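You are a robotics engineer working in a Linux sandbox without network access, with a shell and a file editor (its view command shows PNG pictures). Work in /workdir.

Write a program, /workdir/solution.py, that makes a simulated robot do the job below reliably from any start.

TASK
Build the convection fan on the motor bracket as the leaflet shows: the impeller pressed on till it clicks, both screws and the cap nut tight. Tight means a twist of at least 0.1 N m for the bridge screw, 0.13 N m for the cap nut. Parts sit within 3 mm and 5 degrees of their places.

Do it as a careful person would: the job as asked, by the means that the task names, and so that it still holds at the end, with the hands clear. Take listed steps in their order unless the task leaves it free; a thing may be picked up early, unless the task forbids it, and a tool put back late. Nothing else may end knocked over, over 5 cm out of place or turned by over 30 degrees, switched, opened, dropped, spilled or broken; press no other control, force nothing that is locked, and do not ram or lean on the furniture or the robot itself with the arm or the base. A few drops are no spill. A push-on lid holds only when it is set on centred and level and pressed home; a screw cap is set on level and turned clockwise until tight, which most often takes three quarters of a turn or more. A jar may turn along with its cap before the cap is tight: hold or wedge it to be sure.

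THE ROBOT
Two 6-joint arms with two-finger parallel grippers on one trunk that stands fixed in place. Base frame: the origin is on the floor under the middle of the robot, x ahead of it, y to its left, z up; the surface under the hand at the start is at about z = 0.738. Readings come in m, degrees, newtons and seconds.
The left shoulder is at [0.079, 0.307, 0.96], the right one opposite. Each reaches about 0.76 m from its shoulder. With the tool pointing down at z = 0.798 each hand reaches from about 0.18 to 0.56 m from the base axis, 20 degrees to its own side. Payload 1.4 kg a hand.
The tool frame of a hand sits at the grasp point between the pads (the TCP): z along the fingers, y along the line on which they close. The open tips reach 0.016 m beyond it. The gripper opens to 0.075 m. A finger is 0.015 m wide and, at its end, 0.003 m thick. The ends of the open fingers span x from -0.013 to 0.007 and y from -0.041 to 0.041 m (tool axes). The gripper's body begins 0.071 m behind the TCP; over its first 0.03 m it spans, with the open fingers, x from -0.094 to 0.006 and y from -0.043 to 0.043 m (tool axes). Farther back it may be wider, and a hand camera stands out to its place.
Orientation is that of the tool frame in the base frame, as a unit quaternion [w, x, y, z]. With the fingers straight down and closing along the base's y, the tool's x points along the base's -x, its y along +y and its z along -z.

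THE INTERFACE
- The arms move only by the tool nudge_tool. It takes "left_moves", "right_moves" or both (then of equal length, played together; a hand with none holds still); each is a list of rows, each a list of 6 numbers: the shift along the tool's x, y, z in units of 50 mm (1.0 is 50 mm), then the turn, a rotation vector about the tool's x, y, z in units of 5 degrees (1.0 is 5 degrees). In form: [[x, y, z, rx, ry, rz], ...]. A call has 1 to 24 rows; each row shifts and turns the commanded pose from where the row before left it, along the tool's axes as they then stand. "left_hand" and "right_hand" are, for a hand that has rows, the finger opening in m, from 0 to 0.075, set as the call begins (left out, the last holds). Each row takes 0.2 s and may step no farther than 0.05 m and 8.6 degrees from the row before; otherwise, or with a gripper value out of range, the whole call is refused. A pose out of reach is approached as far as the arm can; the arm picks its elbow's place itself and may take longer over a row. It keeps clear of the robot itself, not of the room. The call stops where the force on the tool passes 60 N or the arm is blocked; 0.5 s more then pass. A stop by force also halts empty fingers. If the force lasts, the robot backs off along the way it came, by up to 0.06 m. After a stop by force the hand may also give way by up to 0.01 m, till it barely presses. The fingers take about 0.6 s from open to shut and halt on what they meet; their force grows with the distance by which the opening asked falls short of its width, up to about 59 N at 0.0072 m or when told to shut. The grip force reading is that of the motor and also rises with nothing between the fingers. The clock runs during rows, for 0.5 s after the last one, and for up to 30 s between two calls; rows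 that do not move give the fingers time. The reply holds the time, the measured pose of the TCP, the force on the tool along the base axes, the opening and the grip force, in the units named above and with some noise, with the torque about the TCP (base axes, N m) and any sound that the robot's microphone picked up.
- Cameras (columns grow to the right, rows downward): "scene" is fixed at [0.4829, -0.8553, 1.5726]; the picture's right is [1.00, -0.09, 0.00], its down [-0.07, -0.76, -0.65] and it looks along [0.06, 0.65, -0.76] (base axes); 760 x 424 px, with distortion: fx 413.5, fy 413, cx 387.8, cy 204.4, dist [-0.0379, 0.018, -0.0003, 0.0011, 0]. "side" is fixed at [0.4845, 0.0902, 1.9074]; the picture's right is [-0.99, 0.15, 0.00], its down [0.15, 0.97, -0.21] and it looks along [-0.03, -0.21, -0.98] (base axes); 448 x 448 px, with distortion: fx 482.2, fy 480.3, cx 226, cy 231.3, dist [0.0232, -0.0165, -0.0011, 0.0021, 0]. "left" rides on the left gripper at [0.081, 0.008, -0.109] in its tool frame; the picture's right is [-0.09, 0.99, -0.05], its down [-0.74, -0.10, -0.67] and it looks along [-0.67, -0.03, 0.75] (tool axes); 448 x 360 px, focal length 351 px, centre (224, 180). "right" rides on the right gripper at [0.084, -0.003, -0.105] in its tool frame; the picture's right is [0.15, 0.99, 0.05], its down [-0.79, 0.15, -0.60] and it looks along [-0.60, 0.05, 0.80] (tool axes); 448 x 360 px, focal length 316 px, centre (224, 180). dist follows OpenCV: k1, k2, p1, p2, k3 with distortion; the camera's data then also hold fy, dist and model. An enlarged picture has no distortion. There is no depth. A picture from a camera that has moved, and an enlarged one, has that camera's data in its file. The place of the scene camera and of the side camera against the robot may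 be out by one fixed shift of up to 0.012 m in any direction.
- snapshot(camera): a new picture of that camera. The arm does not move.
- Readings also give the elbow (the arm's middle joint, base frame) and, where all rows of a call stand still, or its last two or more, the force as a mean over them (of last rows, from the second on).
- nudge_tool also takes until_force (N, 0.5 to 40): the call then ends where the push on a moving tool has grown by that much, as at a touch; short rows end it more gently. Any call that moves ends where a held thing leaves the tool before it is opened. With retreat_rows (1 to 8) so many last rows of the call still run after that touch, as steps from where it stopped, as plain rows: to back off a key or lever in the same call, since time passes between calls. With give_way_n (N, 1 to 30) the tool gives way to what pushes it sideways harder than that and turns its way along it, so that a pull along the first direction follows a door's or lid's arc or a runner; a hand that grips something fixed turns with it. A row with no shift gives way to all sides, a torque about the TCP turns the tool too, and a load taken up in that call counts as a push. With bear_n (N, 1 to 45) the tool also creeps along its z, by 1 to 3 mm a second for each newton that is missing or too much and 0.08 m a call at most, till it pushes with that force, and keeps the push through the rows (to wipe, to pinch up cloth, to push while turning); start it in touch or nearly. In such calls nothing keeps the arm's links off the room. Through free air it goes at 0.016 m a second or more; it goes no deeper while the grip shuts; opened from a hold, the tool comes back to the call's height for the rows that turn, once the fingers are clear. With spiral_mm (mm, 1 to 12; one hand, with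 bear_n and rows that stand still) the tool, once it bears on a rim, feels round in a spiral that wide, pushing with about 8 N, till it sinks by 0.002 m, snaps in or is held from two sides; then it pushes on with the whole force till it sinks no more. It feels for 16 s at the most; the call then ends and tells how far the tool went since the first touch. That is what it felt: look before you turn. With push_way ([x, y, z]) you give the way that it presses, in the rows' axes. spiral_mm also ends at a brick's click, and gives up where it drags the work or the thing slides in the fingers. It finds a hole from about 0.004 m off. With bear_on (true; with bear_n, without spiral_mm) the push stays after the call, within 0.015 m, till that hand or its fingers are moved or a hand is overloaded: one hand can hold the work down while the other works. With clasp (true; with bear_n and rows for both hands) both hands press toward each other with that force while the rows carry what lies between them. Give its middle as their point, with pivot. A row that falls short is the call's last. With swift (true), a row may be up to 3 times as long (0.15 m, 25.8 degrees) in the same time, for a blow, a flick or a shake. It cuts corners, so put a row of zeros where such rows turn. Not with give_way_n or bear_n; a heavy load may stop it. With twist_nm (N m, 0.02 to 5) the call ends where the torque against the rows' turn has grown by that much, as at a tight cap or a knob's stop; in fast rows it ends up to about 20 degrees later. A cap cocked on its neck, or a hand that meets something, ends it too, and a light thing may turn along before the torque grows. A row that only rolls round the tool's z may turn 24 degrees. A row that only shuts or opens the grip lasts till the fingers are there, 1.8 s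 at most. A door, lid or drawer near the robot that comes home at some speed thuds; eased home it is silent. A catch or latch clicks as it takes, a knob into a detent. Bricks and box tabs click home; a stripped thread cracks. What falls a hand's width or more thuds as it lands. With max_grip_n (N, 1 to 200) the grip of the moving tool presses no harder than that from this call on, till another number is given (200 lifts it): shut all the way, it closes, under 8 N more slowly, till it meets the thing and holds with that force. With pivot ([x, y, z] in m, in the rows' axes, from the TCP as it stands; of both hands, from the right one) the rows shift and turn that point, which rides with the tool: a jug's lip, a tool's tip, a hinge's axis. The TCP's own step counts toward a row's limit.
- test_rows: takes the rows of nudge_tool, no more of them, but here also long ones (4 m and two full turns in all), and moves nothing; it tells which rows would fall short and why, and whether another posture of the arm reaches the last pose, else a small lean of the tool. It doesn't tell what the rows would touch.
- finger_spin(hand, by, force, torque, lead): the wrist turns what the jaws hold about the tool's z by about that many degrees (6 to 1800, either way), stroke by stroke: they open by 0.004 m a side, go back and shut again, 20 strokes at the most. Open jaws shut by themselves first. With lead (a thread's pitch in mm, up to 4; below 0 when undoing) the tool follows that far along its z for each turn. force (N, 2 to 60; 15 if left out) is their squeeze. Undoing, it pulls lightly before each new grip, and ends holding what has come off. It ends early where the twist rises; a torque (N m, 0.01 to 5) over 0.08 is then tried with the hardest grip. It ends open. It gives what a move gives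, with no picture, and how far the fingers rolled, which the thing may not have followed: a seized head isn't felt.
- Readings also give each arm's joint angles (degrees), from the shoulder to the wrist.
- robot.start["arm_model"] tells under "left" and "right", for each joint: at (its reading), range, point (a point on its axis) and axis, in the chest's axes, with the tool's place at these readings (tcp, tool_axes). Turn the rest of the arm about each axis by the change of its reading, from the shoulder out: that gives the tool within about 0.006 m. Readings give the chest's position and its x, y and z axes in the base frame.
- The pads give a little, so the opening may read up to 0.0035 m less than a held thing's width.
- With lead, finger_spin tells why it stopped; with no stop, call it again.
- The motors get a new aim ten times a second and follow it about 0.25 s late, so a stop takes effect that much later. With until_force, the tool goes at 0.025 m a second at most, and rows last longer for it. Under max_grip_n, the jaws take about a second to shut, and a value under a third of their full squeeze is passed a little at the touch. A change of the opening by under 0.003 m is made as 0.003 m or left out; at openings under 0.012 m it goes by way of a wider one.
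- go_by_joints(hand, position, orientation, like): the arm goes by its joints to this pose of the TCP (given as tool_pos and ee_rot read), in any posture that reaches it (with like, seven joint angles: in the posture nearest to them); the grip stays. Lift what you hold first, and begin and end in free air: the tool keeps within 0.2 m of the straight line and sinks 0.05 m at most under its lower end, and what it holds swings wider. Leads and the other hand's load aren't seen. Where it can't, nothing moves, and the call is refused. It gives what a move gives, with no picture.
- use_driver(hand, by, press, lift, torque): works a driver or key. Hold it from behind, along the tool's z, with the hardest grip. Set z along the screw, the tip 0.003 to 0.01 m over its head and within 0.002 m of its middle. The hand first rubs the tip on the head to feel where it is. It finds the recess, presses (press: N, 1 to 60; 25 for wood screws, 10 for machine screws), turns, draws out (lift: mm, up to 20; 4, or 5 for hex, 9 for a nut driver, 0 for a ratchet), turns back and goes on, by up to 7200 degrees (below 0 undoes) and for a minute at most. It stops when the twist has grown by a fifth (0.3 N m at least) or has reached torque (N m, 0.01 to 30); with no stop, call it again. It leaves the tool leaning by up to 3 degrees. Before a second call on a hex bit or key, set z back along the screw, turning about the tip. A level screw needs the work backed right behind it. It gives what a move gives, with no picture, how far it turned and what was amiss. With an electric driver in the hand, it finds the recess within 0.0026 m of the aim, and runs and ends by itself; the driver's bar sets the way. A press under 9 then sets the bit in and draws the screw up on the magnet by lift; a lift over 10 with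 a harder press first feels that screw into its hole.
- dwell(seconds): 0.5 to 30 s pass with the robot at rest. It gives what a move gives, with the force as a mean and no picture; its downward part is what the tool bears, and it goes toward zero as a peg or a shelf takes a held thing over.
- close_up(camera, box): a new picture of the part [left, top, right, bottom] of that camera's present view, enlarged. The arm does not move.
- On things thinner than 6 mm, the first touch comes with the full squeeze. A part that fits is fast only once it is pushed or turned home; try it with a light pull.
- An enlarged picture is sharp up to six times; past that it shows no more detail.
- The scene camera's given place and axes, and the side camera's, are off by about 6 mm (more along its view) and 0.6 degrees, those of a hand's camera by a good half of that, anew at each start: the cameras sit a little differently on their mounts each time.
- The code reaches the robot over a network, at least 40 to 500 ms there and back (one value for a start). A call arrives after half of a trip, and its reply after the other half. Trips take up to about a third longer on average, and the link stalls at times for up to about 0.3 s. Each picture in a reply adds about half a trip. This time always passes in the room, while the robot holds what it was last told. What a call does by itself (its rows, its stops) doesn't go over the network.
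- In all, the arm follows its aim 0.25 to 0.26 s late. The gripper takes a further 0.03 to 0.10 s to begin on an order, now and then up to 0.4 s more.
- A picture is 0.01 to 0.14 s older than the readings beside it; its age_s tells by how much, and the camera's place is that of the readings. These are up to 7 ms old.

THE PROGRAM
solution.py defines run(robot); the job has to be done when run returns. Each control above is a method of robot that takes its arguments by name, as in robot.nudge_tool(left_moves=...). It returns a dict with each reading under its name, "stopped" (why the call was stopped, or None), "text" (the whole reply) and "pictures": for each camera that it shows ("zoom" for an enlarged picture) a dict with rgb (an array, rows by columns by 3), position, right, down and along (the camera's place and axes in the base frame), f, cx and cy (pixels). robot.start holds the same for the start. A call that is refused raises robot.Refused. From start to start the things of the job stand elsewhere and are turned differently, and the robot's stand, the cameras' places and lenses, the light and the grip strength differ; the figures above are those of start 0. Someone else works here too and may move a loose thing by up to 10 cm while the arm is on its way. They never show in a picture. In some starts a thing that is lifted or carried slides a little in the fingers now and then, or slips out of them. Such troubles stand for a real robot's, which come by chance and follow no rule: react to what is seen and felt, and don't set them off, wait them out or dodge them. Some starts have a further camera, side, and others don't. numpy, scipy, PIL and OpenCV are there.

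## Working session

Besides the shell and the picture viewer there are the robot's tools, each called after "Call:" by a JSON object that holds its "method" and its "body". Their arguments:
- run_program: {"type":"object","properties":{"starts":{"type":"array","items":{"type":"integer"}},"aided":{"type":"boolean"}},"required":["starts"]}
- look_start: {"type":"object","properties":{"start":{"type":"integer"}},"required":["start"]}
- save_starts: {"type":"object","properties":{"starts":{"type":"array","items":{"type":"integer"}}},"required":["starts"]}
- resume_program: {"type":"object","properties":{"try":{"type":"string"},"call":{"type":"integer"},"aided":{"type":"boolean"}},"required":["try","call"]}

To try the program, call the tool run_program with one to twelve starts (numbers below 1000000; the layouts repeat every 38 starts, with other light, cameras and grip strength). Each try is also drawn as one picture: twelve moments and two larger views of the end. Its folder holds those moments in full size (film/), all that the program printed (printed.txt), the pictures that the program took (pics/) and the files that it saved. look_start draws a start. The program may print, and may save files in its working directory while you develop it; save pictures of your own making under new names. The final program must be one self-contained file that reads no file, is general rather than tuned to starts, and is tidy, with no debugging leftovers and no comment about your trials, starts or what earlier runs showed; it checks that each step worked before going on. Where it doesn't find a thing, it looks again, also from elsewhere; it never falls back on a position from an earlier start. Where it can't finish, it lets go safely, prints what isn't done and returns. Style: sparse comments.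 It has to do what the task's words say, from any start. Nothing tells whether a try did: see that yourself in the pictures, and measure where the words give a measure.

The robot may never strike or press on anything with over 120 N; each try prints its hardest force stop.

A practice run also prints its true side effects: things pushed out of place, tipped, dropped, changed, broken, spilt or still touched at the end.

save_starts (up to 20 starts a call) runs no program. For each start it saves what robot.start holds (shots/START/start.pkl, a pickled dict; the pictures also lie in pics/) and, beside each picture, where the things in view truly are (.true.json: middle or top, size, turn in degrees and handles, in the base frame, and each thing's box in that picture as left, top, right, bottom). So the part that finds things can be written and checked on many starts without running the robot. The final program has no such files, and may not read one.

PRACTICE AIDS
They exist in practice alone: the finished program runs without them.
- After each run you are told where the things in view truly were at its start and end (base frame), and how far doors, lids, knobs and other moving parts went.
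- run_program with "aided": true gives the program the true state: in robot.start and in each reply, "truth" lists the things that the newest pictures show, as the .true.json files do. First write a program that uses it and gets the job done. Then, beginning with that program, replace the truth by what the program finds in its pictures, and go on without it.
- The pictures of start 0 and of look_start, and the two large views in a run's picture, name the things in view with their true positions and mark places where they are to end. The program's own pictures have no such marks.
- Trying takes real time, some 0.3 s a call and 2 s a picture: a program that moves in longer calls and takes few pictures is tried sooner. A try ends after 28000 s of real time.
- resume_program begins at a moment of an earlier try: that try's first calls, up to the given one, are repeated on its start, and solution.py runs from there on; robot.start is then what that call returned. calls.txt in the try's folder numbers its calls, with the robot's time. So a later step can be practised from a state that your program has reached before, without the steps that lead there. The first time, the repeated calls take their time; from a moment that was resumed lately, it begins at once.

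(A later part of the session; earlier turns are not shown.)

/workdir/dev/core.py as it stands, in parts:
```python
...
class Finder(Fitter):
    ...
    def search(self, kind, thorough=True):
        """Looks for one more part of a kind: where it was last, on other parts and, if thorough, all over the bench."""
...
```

View /workdir/pics/m.png

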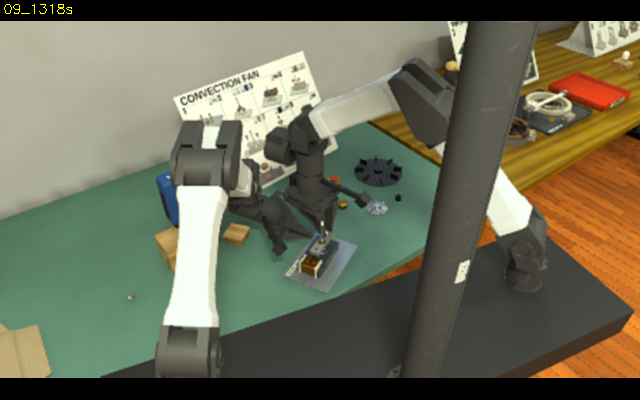

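```bash
cd /workdir; cat > dev/early.py <<'EOF'
import sys,glob,re,numpy as np
for run in sys.argv[1:]:
  for f in sorted(glob.glob(f'/workdir/runs/{run}_start*/log.txt')):
    eps=[]
    for l in open(f):
        w=l.split()
        if len(w)<2: continue
        if w[1]=='TIGHTEN': eps.append([f"{f.split('_start')[1].split('/')[0]} {w[2]} {float(w[3]):.0f}>{float(w[4]):.0f}",[]])
        elif w[1]=='stroke' and eps:
            m=re.search(r'stroke \w+ (\d+) ([\d.]+) \[(.*?)\] ([\d.]+) ([-\d.]+)',l)
            if m and float(m[2])<3.5 and float(m[4])<15: eps[-1][1].append((float(m[5]),np.hypot(*map(float,m[3].split()[:2]))))
    print(' | '.join(f'{n} tq {np.mean(v,0)[0]:.2f}±{np.std(v,0)[0]:.2f} off {np.mean(v,0)[1]:.1f}' for n,v in eps if v))
EOF
python3 dev/early.py 041; sed -n 1,68p src/c_parts.py | grep -v "^$" | tail -42; grep -n "HULLS" -A6 src/b_shapes.py | head -30
```

```text
20 left 74>-22 tq 0.12±0.09 off 0.8 | 20 left -85>-157 tq 0.10±0.04 off 1.4
21 right 5>-83 tq 0.01±0.00 off 1.9 | 21 right -11>-67 tq 0.05±0.02 off 1.6 | 21 right 147>67 tq 0.06±0.04 off 1.2
22 right 144>64 tq 0.06±0.02 off 1.9 | 22 right 9>-87 tq 0.05±0.03 off 3.0
23 right 141>45 tq 0.14±0.08 off 0.9 | 23 right -18>-90 tq 0.07±0.06 off 1.2
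24 left 100>28 tq 0.04±0.02 off 2.3
25 left -75>-155 tq 0.11±0.06 off 1.6 | 25 left 76>-12 tq 0.12±0.04 off 1.8
26 left -73>-153 tq 0.05±0.03 off 0.9 | 26 left 78>-10 tq 0.07±0.03 off 0.7
27 right 8>-80 tq 0.06±0.03 off 2.9 | 27 right 150>70 tq 0.08±0.02 off 1.8
28 left -61>-141 tq 0.07±0.03 off 3.1
29 right 153>73 tq 0.15±0.05 off 4.1 | 29 right 10>-78 tq 0.04±0.05 off 1.8
30 right 143>63 tq 0.05±0.03 off 1.7 | 30 right 1>-87 tq 0.05±0.02 off 3.1
31 right 27>-77 tq 0.24±0.07 off 4.2
    'disc': [Round(27, (0, 1.5), 'white'), Round(8, (1.5, 12), 'white', bore=3.25)] + vanes(6, (14, 25.9), 0.62, (1.5, 11), 'white'),
    'collar': [Round(8, (0, 12), 'black', bore=3.3)],
    'impeller': [Round(68, (0, 2), 'black'), Round(11.9, (2, 15), 'black', bore=3.1)] + vanes(8, (42, 67.3), 0.5, (2, 18), 'black'),
    'washer': [Round(11, (0, 4), 'red', bore=3.3)],
    'nut': [Round(13, (0, 12), 'brass', flats=12), Round(3.1, 0)],
    'rest': [Box((-19.3, 19.3), (-19.3, 19.3), (0, 4)), Box((-19.3, 19.3), (-5.8, 5.8), (4, 12))],
}
SKINS = {kind: np.vstack([shape.skin(5 * MM) for shape in shapes if shape.solid]) for kind, shapes in DRAWINGS.items()}
BORE = DRAWINGS['stator'][1]
SKINS['stator'] = np.vstack([SKINS['stator'][norm(SKINS['stator'][:, :2], axis=1) > BORE.radius],
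                             BORE.circle(BORE.radius, BORE.high, 3 * MM)[0]])
SYMMETRY = {'bracket': 360 * DEG, 'stator': 360 * DEG, 'bridge': 180 * DEG, 'rest': 180 * DEG, 'disc': 60 * DEG,
            'impeller': 45 * DEG, 'nut': 30 * DEG}
PARTS = Counter({'bracket': 1, 'impeller': 1, 'stator': 1, 'disc': 1, 'bridge': 1, 'rotor': 1, 'nut': 1, 'washer': 1,
                 'long spacer': 2, 'short spacer': 2, 'bush': 1, 'collar': 1, 'screw': 2})
RINGS = ('long spacer', 'short spacer', 'bush', 'collar')
KEYED, SPINNING = ('stator', 'bridge'), ('disc', 'impeller', 'nut')
LYING = {kind: pose(UP * z * MM, rot([0, tilt * DEG, 0]))
         for kind, z, tilt in [('screw', 2.45, 76), ('rotor', 15, 90), ('nut', 13, 90), *((ring, 8, 90) for ring in RINGS)]}
WEIGHTS = {'bracket': 6.0, 'stator': 4.0, 'rotor': 1.3, 'impeller': 1.0, 'bridge': 0.4, 'nut': 0.3}
# A style of grip: x and z of the point between the pads, the width, the floor under the tips, a cost, the part's
# axis that the jaws close along (if they do), a turn of all this about z, and how far the hand leans round z.
Style = namedtuple('Style', 'x z width floor cost axis turn lean', defaults=(0, 0, None, 0, 0))
GRIPS = {'bracket': [Style(0, 13, 22, 7), Style(26, 40, 9, 7, 1), Style(-26, 40, 9, 7, 1)],
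         'rotor': [Style(0, 53, 8), Style(0, 85, 6, 0, 1), Style(0, 25, 30, 0, 2)],
         'stator': [Style(16, 13, 54, axis=1), Style(-25, 19, 22, 0, 4, 0),
                    *(Style(-29.5, 19, 31, 0, 4.5, 0, turn * DEG) for turn in (-36.9, 36.9))],
         'bridge': [Style(x, 5, 22, 0, abs(x) / 28, 1) for x in (0, 14, -14, 28, -28)],
         'long spacer': [Style(0, 11, 16)], 'short spacer': [Style(0, 7, 16)], 'bush': [Style(0, 6, 16)],
         'collar': [Style(0, 7, 16)], 'screw': [Style(0, 13.8, 11)], 'disc': [Style(0, 7, 52, 0.5)],
         'impeller': [Style(0, 9, 24, 2)], 'washer': [Style(0, 2, 22, -3), Style(0, 2, 22, -1.5, 1)], 'nut': [Style(0, 7, 26.3)]}
ASLANT = Style(0, 11, 13, 0, 5)  # a screw taken anyhow, to be laid down elsewhere
# A finger by height: z, the x of its back edge, its thickness.
FINGER = ((16.3, -5.1, 2.7), (1, -18.6, 5.4), (-11.1, -26.3, 7.55), (-29, -37.6, 14.85), (-44, -52, 21), (-68, -92, 24))
FRONT = 6
def finger_lines(width):
    half = width / MM / 2
    return [path(*[(back, side * half, z) for z, back, _ in FINGER[3::-1]], (FRONT, side * half, FINGER[0][0]),
                 *[(FRONT, side * (half + thick), z) for z, _, thick in FINGER[:5]]) for side in (1, -1)]
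FINGER_HULLS = [Hull([(x, y, z) for z, back, thick in rows for x in (FRONT, back) for y in (0, thick)])
                for rows in (FINGER[:3], FINGER[2:5], FINGER[4:])]
HAND_HULLS = [Box((-94, 6), (-45, 45), (-92, -68)), Box((-92, -14), (-30, 30), (-200, -92))]
```

```bash
cd /workdir; for r in 038 039 040 041; do for d in runs/${r}_start*; do s=${d##*start}; ./lg.sh $s $r | grep -E " unseen " -A1 | grep -v "^--" | paste - - | sed "s/^/$r $s /" | cut -c1-120; done; done; for s in $(seq 20 31); do ./lg.sh $s 041 | grep bedded | cut -d' ' -f3- | tr '\n' '|'; echo; done; cat src/g_world.py
```

```text
038 13 #670 unseen T(-26,-0,51 y-76 t0)	#670 TROUBLE the screw is not where it should be [([339, 45, 800], -76.0, 0), ([
038 13 #855 unseen T(26,-46,7 y136 t0)	#855 TROUBLE the screw is not where it should be [([339, 45, 800], -76.0, 0), ([3
038 19 #726 unseen T(-21,-1,59 y-77 t64)	#726 TROUBLE the screw is not where it should be [([298, -6, 808], -77.0, 64), 
038 19 #838 unseen T(-19,-22,43 y12 t180)	#838 TROUBLE the screw is not where it should be [([327, -23, 792], 12.0, 180)
039 5 #469 unseen T(-29,2,59 y134 t48)	#469 TROUBLE the screw is not where it should be [([468, 128, 744], 74.0, 76), ([
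039 5 #691 unseen T(-26,-0,51 y-73 t0)	#691 TROUBLE the screw is not where it should be [([468, 122, 744], 51.0, 76), ([
039 7 #995 unseen T(10,28,100 y-15 t165)	#995 TROUBLE the nut is not where it should be [([383, -117, 856], -15.0, 165)]
040 38 #470 unseen T(-14,1,60 y-117 t76)	#470 TROUBLE the screw is not where it should be [([387, 203, 742], 126.0, 76),
040 39 #863 unseen T(-27,1,51 y-96 t0)	#863 TROUBLE the screw is not where it should be [([460, -113, 739], 60.0, 76), (
040 5 #466 unseen T(-31,83,-4 y74 t76)	#466 TROUBLE the screw is not where it should be [([468, 128, 744], 74.0, 76), ([
040 6 #2206 unseen T(26,0,54 y178 t0)	#2206 TROUBLE the screw is not where it should be [([409, -74, 791], -159.0, 0), (
041 20 #1420 unseen T(-1,-1,116 y161 t0)	#1420 TROUBLE the nut is not where it should be [([397, -53, 857], 161.0, 0)]
041 30 #725 unseen T(-26,-0,51 y-110 t0)	#725 TROUBLE the screw is not where it should be [([388, -58, 794], -110.0, 0),
041 31 #734 unseen T(-26,0,51 y-127 t0)	#734 TROUBLE the screw is not where it should be [([412, 385, 747], 136.0, 76), 
[-0.06 0.04 0.68] T(-26,-1,59 y81 t2)|[-0.09 0.76 0.94] T(26,-1,58 y50 t0)|
[-0.36 0.33 2.12] T(-26,1,60 y96 t1)|[ 0.3 -1.83 2.19] T(26,0,58 y-39 t1)|
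[-1.09 1.51 -1.05] T(-26,-0,57 y-87 t0)|[-0.25 0.62 0.79] T(26,0,57 y-162 t0)|
[ 0.31 -0.23 -0.21] T(-26,-1,57 y-55 t0)|[0.23 0.34 0.82] T(25,-0,58 y100 t1)|
[-0.21 -1.14 0.74] T(-25,1,59 y-126 t1)|
[ 0.32 -1.64 0.77] T(-26,1,58 y-180 t1)|[ 1.46 -2.15 5.52] T(25,1,61 y-60 t1)|
[ 0.08 -0.13 0.05] T(-25,-1,58 y20 t2)|[-0.71 -0.63 0.76] T(26,-0,58 y-63 t1)|
[ 0.02 -0.62 2.2 ] T(-28,-1,59 y129 t2)|[ 0.81 -0.92 1.17] T(26,-0,59 y-85 t4)|
[-0.13 1.49 1.61] T(-25,-2,59 y85 t7)|
[-0.18 1.3 0.53] T(-25,0,58 y-4 t0)|[ 0.42 -0.02 -0.64] T(26,-0,58 y31 t0)|
[-0.15 0.38 -1.17] T(-25,-0,57 y-41 t0)|[-0. -1.55 2.08] T(27,-1,60 y-103 t2)|[0.75 0.83 3.78] T(26,-2,61 y138 t2)|
[-0.29 -0.13 -0.38] T(-26,1,57 y150 t0)|
# ---------------------------------------------------------------- the bench

CELL, CORNER = 4 * MM, np.array([0.16, -0.8])


def cells(points):
    return ((points[..., :2] - CORNER) / CELL).round().clip(0, [199, 399]).astype(np.int32)


class Bench:
    """The cameras, the arms and the things, and the ways to measure where they are."""

    def __init__(self, robot):
        self.robot, self.belief, self.things = robot, Belief(), []
        self.top = Frame(self.belief, None, pose(UP * 0.738), deviations(0, 8, 0.05, 0))
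        self.arms = [Arm(robot, side, self.belief) for side in ('left', 'right')]
        self.arms[1].partner, self.arms[0].partner = self.arms
        self.lenses = robot.start['pictures']
        self.cameras = {arm.side: arm.camera for arm in self.arms}
        self.clutter = np.array(list(itertools.product(np.arange(0.5, 0.8, 0.01), np.arange(-0.7, 0.7, 0.01), [0.98])))
        self.shore, self.failed, self.eyes, self.greens = None, [], [], {name: [] for name in self.lenses}
        self.fixed = [name for name in self.lenses if name not in self.cameras]
        for name in self.fixed:
            self.cameras[name] = Frame(self.belief, None, camera_pose(self.lenses[name]), deviations(8, 11, 0.6, 0.6))

    def level(self):
        return self.top.place()[2]

    def inland(self, points):
        """How far points are from the edge of the bench."""
        x, y = np.moveaxis(cells(points), -1, 0)
        return self.shore[y, x]

    def add(self, kind, T, errors, support=None):
        support = support or self.top
        thing = Thing(kind, self.belief, support, inv(support.pose()) @ T, np.zeros(6))
        thing.loosen(thing.doubt(errors, pivot=thing.middle * [1, 1, thing.kind == 'screw']))
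        self.things.append(thing)
        return thing

    def forget(self, thing):
        self.things.remove(thing)
        if thing.own[-1] == len(self.belief.x) - 1:
            self.belief.x, self.belief.P = self.belief.x[:-6], self.belief.P[:-6, :-6]

    def shoot(self, camera, box=None):
        if box is None:
            picture = self.robot.snapshot(camera=camera)['pictures'][camera]
        else:
            picture = self.robot.close_up(camera=camera, box=[int(round(b)) for b in box])['pictures']['zoom']
        for arm in self.arms:
            if arm.side == camera:
                axes = (camera_pose(picture) @ inv(arm.mount))[:3, :3]
                arm.q = inverse(pose(picture['position'] - axes @ arm.mount[:3, 3], axes), arm.base)
        return View(picture, self.cameras[camera], self.greens[camera])

    def zoom(self, camera, point, radius):
        """An enlarged picture of a ball round the point, or None if that is out of sight."""
        lens = self.lenses[camera]
        size, p = np.array(np.shape(lens['rgb'])[1::-1]), apply(inv(self.cameras[camera].pose()), point)
        u = p[:2] / max(p[2], 1e-3)
        u = u * (1 + lens.get('dist', [0])[0] * min(u @ u, 1)) * lens['f'] + [lens['cx'], lens['cy']]
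        span = radius / max(p[2], 1e-3) * lens['f']
        if p[2] < 0.03 or (abs(u - size / 2) > size / 2 + 0.7 * span).any():
            return None
        half = size / 2 * np.clip(2 * span / size.min(), 1 / 6, 1)
        if half[0] > 0.45 * size[0]:
            return self.shoot(camera)
        u = np.clip(u, half, size - half)
        return self.shoot(camera, np.concatenate([u - half, u + half]))

    def hider(self, view, *ignored):
        """A test for whether points in the camera's frame are hidden by the hands or by other things."""
        C = view.frame.pose()
        others = [(thing, inv(thing.pose()) @ C) for thing in self.things if thing not in ignored]

        def hidden(points):
            out = np.zeros(len(points), bool)
            rays = points / norm(points, axis=1)[:, None]
            for thing, T in others:
                middle = apply(inv(T), thing.middle)
                if (middle @ middle - (rays @ middle) ** 2).min() < (thing.size + 2 * MM) ** 2:
                    out |= covered(thing.shapes, T[:3, 3], apply(T, points - rays * 0.8 * MM), 0.3 * MM)
            for arm in self.arms:
                out |= arm.hides(C[:3, 3], apply(C, points), arm.camera is view.frame)
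            return out
        return hidden

    def take(self, view, frame, fit):
        slots = sorted(set(view.frame.slots()) ^ set(frame.slots()))
        self.belief.learn(lambda: untwist(inv(view.frame.pose() @ fit.T) @ frame.pose()), slots, fit.info, fit.pull)

    def compare(self, view, thing, doubt=0, turn=0, riders=()):
        T, spread_ = self.belief.relation(view.frame, thing)
        if T[2, 3] < 0.03:
            return None
        guesses = []
        for M in thing.turns(turn):
            R = np.kron(np.eye(2), M[:3, :3])
            guesses.append((T @ M, R.T @ spread_ @ R + doubt))
        shapes = [Placed(shape, rider.local()) for rider in riders for shape in rider.shapes
                  if rider.kind in KEYED or isinstance(shape, Round)]
        return match(view, thing.shapes + shapes, guesses, self.hider(view, thing, *riders))

    def measure(self, view, thing, doubt=None, least=0.45, turn=0, astray=None, riders=()):
        """Looks for a thing at its expected place, or shifted and turned, and learns from it. Tells if it is there.

        An arm that is named as astray may be farther off than usual, too. Riders count as parts of the thing."""
        if view is None:
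            return False
        fit = self.compare(view, thing, riders=riders)
        if doubt is not None and (fit is None or fit.score < 0.8 or fit.strain > 20):
            kept = self.belief.P.copy()
            if astray:
                self.belief.fade(astray.wobble, 1, np.diag(3 * WOBBLE) ** 2)
            shifted = self.compare(view, thing, doubt, turn, riders)
            if shifted and shifted.good(least) and not (fit and fit.good(shifted.score - 0.07) and fit.strain < 25):
                say('shifted', thing.kind, bool(astray))
                thing.loosen(doubt)
                thing.T, fit = inv(thing.parent.pose()) @ view.frame.pose() @ shifted.expected, shifted
            else:
                self.belief.P = kept
        if fit and fit.good(least):
            self.take(view, thing, fit)
            return True
        return False

    def measure_fingers(self, arm, view):
        guess = self.belief.relation(view.frame, arm)
        fit = match(view, finger_lines(arm.width), [guess], lambda points: np.zeros(len(points), bool))
        if fit and fit.score > 0.5:
            self.take(view, arm, fit)
```

```bash
cd /workdir; cat > dev/spun.py <<'EOF'
import sys,glob,re,numpy as np
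for run in sys.argv[1:]:
  for f in sorted(glob.glob(f'/workdir/runs/{run}_start*/log.txt')):
    eps=[]
    for l in open(f):
        w=l.split()
        if len(w)<2: continue
        if w[1]=='TIGHTEN': eps.append([])
        elif w[1]=='stroke' and eps:
            m=re.search(r'\[\(\[([-\d]+), ([-\d]+), \d+\], ([-\d.]+), \d+\)\]$',l.replace('np.float64(','').strip())
            if m: eps[-1].append(list(map(float,m.groups())))
    print(f.split('/')[3],' | '.join(f'{np.hypot(*(np.subtract(v[-1],v[0])[:2])):.0f}mm {(v[-1][2]-v[0][2]+180)%360-180:.0f}' for v in eps if v))
EOF
python3 dev/spun.py 041; sed -n 1,200p dev/debug.py | head -90
```

```text
041_start20 2mm -2 | 23mm -47 | 42mm -22 | 9mm 0
041_start21 0mm 0 | 5mm 1 | 1mm 0 | 1mm 0
041_start22 1mm 0 | 0mm 0 | 0mm 0
041_start23 0mm 0 | 1mm 0 | 0mm 0
041_start24 5mm 3
041_start25 0mm 0 | 3mm -2 | 34mm 0 | 0mm 0 | 1mm 0
041_start26 1mm 0 | 1mm -1 | 1mm 0
041_start27 1mm 0 | 1mm 0 | 26mm -10 | 0mm 0
041_start28 1mm 0
041_start29 0mm 0 | 0mm 0 | 0mm 0
041_start30 0mm 0 | 1mm 1 | 0mm 0
041_start31 28mm -71 | 0mm 0

# ======== development harness ========
import pickle as _pk, time as _time, traceback as _tb
np.set_printoptions(suppress=True, precision=2, linewidth=200)
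_OUT = None; _N = [0]; _PICS = []; _CALLS = []; TRUTH = {}; _FITS = []; SAVE_FITS = True; KEEP = True
NAMES = {'motor bracket': 'bracket', 'motor rotor': 'rotor', 'motor stator': 'stator', 'thrust bush': 'bush', 'bearing bridge': 'bridge', 'cooling disc': 'disc', 'shaft collar': 'collar', 'fiber washer': 'washer', 'bridge screw': 'screw', 'fan impeller': 'impeller', 'cap nut': 'nut', 'long spacer': 'long spacer', 'short spacer': 'short spacer'}
def say(*a):
    print(f'#{_N[0]}', *a, file=_OUT, flush=True)
_STD = ('tool_pos', 'ee_rot', 'contact_force', 'mean force', 'wrist_torque', 'grip_width', 'grasp_force', 'joint angles', 'elbow', 'chest', 'joints allow', 'times; it', 'taken', 'stops so far')
class Spy:
    def __init__(s, robot): s.r = robot; s.start = robot.start; s.Refused = robot.Refused
    def __getattr__(s, name):
        f = getattr(s.r, name)
        def call(**kw):
            _N[0] += 1
            r = f(**kw)
            ex = [l for l in r['text'].split('\n') if not l.startswith('t:') and not any(k in l.split(':')[0] for k in _STD)]
            if ex or r['stopped']: say('  REPLY', name, r['stopped'], ex)
            if 'truth' in r: TRUTH['now'] = r['truth']
            _CALLS.append((_N[0], name, kw, {k: v for k, v in r.items() if k != 'pictures'}))
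            return r
        return call
def draw(view, items, sc=1, im=None):
    if im is None: im = cv2.resize(np.ascontiguousarray(view.rgb[..., ::-1]), None, fx=sc, fy=sc, interpolation=cv2.INTER_CUBIC)
    for shapes, T, col, hid in items:
        P = outline(shapes, T, 4 * T[2, 3] / view.f)[0]; P = apply(T, P)
        if hid: P = P[~hid(P)]
        for x, y in view.pixels(P).clip(-9, 3000): cv2.circle(im, (int(round((x + .5) * sc - .5)), int(round((y + .5) * sc - .5))), sc // 2, col, -1)
    return im
_shoot = Bench.shoot
def shoot(self, camera, box=None):
    v = _shoot(self, camera, box); v.n = _N[0]; v.cam = camera
    if KEEP: _PICS.append(dict(n=v.n, cam=camera, png=cv2.imencode('.jpg', v.rgb, [1, 97])[1], f=v.f, cx=v.centre[0] + .5, cy=v.centre[1] + .5, C=v.frame.pose(), level=self.level(), arms=[(a.q.copy(), a.width, a.pose(), a.mount, a.camera.local(), a.play.copy(), a.held and a.held.kind) for a in self.arms], truth=TRUTH.get('now'), things=[(t.kind, t.pose()) for t in self.things]))
    return v
Bench.shoot = shoot
_match = match
def match(view, shapes, guesses, hidden):
    fit = _match(view, shapes, guesses, hidden); expected = guesses[len(guesses) // 2][0]
    name = next((n for n, s in DRAWINGS.items() if s is shapes or shapes[0] in s), 'other')
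    if hasattr(view, 'n') and SAVE_FITS:
        C = view.frame.pose()
        if fit:
            say(f'   fit {view.cam} {name} score {fit.score:.2f} n {fit.count} share {fit.share:.2f} strain {fit.strain:.1f} d', C[:3, :3] @ (fit.T[:3, 3] - expected[:3, 3]) / MM, (C @ expected)[:3, :3] @ untwist(inv(expected) @ fit.T)[3:] / DEG)
            _FITS.append(dict(n=view.n, name=name, T=fit.T, info=fit.info, pull=fit.pull, score=fit.score, strain=fit.strain))
        else: say(f'   fit {view.cam} {name} none')
        view.im = draw(view, [(shapes, fit.T, (0, 0, 255) if fit.good(.45) else (255, 0, 255), hidden)] if fit else [(shapes, expected, (255, 255, 0), hidden)], im=getattr(view, 'im', None)); view.k = getattr(view, 'k', 0) + 1
        if fit: cv2.putText(view.im, f'{name} {fit.score:.2f} {fit.strain:.0f}', (3, 15 + 13 * view.k), 0, .4, (0, 255, 255), 1)
        cv2.imwrite(f'f{view.n:04d}.jpg', view.im, [1, 90])
    return fit
def true_pose(t, level):
    k = NAMES[t['name']]; c = np.array(t['centre']); T = yawed(t['yaw'] * DEG, [c[0], c[1], level + (0.012 if k == 'washer' else 0)])
    if k == 'stator': T = T @ pose([-0.016, 0, 0])
    if k == 'screw': T = T @ yawed(np.pi / 2) @ pose([-.0078, 0, 0]) @ LYING['screw']
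    return T
def run(robot):
    global _OUT
    _OUT = open('log.txt', 'w'); t0 = _time.time()
    if 'truth' in robot.start: TRUTH['now'] = robot.start['truth']
    try: main(Spy(robot))
    except Exception: say(_tb.format_exc()); print('EXC', _tb.format_exc()[-300:])
    finally:
        say('real', _time.time() - t0, 'cpu', _time.process_time(), 'MB', __import__('resource').getrusage(0).ru_maxrss // 1024)
        _pk.dump((_CALLS, _FITS), open('log.pkl', 'wb'))
        for k in range(0, len(_PICS), 60): _pk.dump(_PICS[k:k + 60], open(f'pics{k // 60}.pkl', 'wb'))

def from_truth(B, robot):
    TR = [t for t in robot.start['truth'] if t['name'] in NAMES]
    level = np.mean([t['centre'][2] - t['size'][2] / 2 for t in TR if NAMES[t['name']] not in ('washer', 'screw')])
    B.top.T = pose(UP * level); B.belief.fade(B.top.own, .1, 0)
    for t in TR: B.add(NAMES[t['name']], true_pose(t, level), deviations(1.5, 0, 0, 1 if NAMES[t['name']] != 'screw' else 3))
    edge = min(t['centre'][0] for t in TR) - .03
    B.edge = edge
    B.mounted['bracket'] = next(t for t in B.things if t.kind == 'bracket')
def calibrate(B):
    for A in B.arms: A.relax()
    for A in B.arms:
        br = min((t for t in B.things if t.kind in ('bracket', 'stator')), key=lambda t: norm(t.place() - A.base) + .1 * (t.kind == 'stator'))
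        P = br.place() + UP * .01; far = max(0, norm((P - A.base)[:2]) - .42) * 150
        for w, (h, yaw, tilt) in zip((.075, .04, .075), [(.18, 0, 10), (.13, -30, 30), (.16, 60, 10)]):
            for extra in range(0, 40, 5):
                Rr = hand_axes(bearing(P - A.base), (tilt + extra) * DEG) @ rot(UP * yaw * DEG); T = pose(P - Rr @ np.array([-.5 * (h - .05), 0, h]), Rr)
                if slack(A.joints(T)) > 0 and Space(B, A).room(A.joints(T), w) > .02:
                    B.travel(A, T, w); v = B.shoot(A.side); B.measure_fingers(A, v); B.measure(v, br); break

class _P(_pk.Pickler):
    def persistent_id(s, o):
        if isinstance(o, Spy): return 'robot'
        if isinstance(o, type) and globals().get(o.__name__) is o and o.__module__ == Spy.__module__: return 'c:' + o.__name__
        if isinstance(o, Space): return 'none'
        if isinstance(o, np.ndarray):
```

```bash
cd /workdir; cat ed.py; cat dev/full.py; sed -n 90,140p dev/debug.py; cat build.sh
```

```text
def sub(f,a,b,n=1):
    f='/workdir/'+(f if '/' in f else 'src/'+f); s=open(f).read()
    assert s.count(a)>=1 and (n==0 or s.count(a)==n),(f,a,s.count(a)); open(f,'w').write(s.replace(a,b))
def cut(f,a,b,new):
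    f='/workdir/'+(f if '/' in f else 'src/'+f); s=open(f).read(); i=s.index(a); j=s.index(b,i) if b else len(s); open(f,'w').write(s[:i]+new+s[j:])
LIMIT = 7000
def main(robot):
    global KEEP
    KEEP = False
    B = Builder(robot)
    try: B.build(); say('DONE')
    except (Trouble, robot.Refused) as e: say('GAVE UP', e, _tb.format_exc()); print('GAVE UP', e)
    B.persist(B.finish)
    audit(B, robot)
        if isinstance(o, np.ndarray):
            for k, v in SKINS.items():
                if v is o: return 's:' + k
        if isinstance(o, list):
            for k, v in DRAWINGS.items():
                if v is o: return 'd:' + k
def save_state(obj):
    with open(f'state{_N[0]}.pkl', 'wb') as f: _P(f).dump(obj)
    say('CHECKPOINT')
Hold.blind, Hold.tries, Seat.tries = False, 0, 0
def load_state(run, n, robot):
    class U(_pk.Unpickler):
        def persistent_load(s, p): return robot if p == 'robot' else None if p == 'none' else SKINS[p[2:]] if p[0] == 's' else globals()[p[2:]] if p[0] == 'c' else DRAWINGS[p[2:]]
    _N[0] = n
    return U(open(f'/workdir/runs/{run}/state{n}.pkl', 'rb')).load()
def DBG(*a): pass
def tr(kind):
    return [(np.round(np.array(t['centre']) * 1000).astype(int).tolist(), t.get('yaw', 0), t.get('tilt', 0)) for t in TRUTH.get('now', []) if NAMES.get(t['name']) == kind]
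CZ = {'rotor': 59.4, 'long spacer': 8, 'stator': 14.5, 'short spacer': 6, 'bush': 5.25, 'bridge': 4.5, 'screw': 8.2, 'disc': 6, 'collar': 6, 'impeller': 9, 'washer': 2, 'nut': 8}
def rel(thing):
    "true place of the thing's origin in the bracket's frame (if upright), its yaw and tilt"
    b = tr('bracket'); t = tr(thing.kind)
    if b: TRUTH['b'] = b
    b = TRUTH.get('b')
    if not b or not t: return 'T?'
    c, yaw, tilt = min(t, key=lambda e: norm(np.array(e[0]) * MM - thing.place(thing.middle)))
    p = rot(-UP * b[0][1] * DEG) @ (np.array(c) - b[0][0]) + [-16 * (thing.kind == 'stator'), 0, 29 - CZ.get(thing.kind, 29)]
    return f'T({p[0]:.0f},{p[1]:.0f},{p[2]:.0f} y{yaw:.0f} t{tilt})'
LIMIT = 1e9
def CHECKPOINT(B, pending):
    if _time.time() - _T0 > LIMIT: raise SystemError('time limit')
    if not pending and _N[0] > TRUTH.get('saved', -9) + 3: save_state(B); TRUTH['saved'] = _N[0]
_T0 = _time.time()

def audit(B, robot):
    for cam in B.fixed:
        T = robot.snapshot(camera=cam).get('truth', [])
        b = next((t for t in T if t['name'] == 'motor bracket'), None)
        if b: say('AUDIT', '; '.join(f"{NAMES[t['name']][:7]} {','.join('%.0f' % v for v in rot(-UP * b['yaw'] * DEG) @ (np.array(t['centre']) - b['centre']) / MM + [-16 * ('stator' in t['name']), 0, 29 - CZ[NAMES[t['name']]]])} t{t.get('tilt')}" for t in T if t['name'] in NAMES and t is not b)); break
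_scan = Finder.scan
def scan(self, *a):
    if _time.time() - _T0 > LIMIT: raise SystemError('time limit')
    return _scan(self, *a)
Finder.scan = scan
#!/bin/bash
cd /workdir; cat src/*.py > dev/core.py; cat dev/core.py dev/debug.py > dev/lib.py
if [ -n "$1" ]; then cat dev/lib.py "$@" > solution.py; else cp dev/core.py solution.py; fi
python3 -m py_compile solution.py
```

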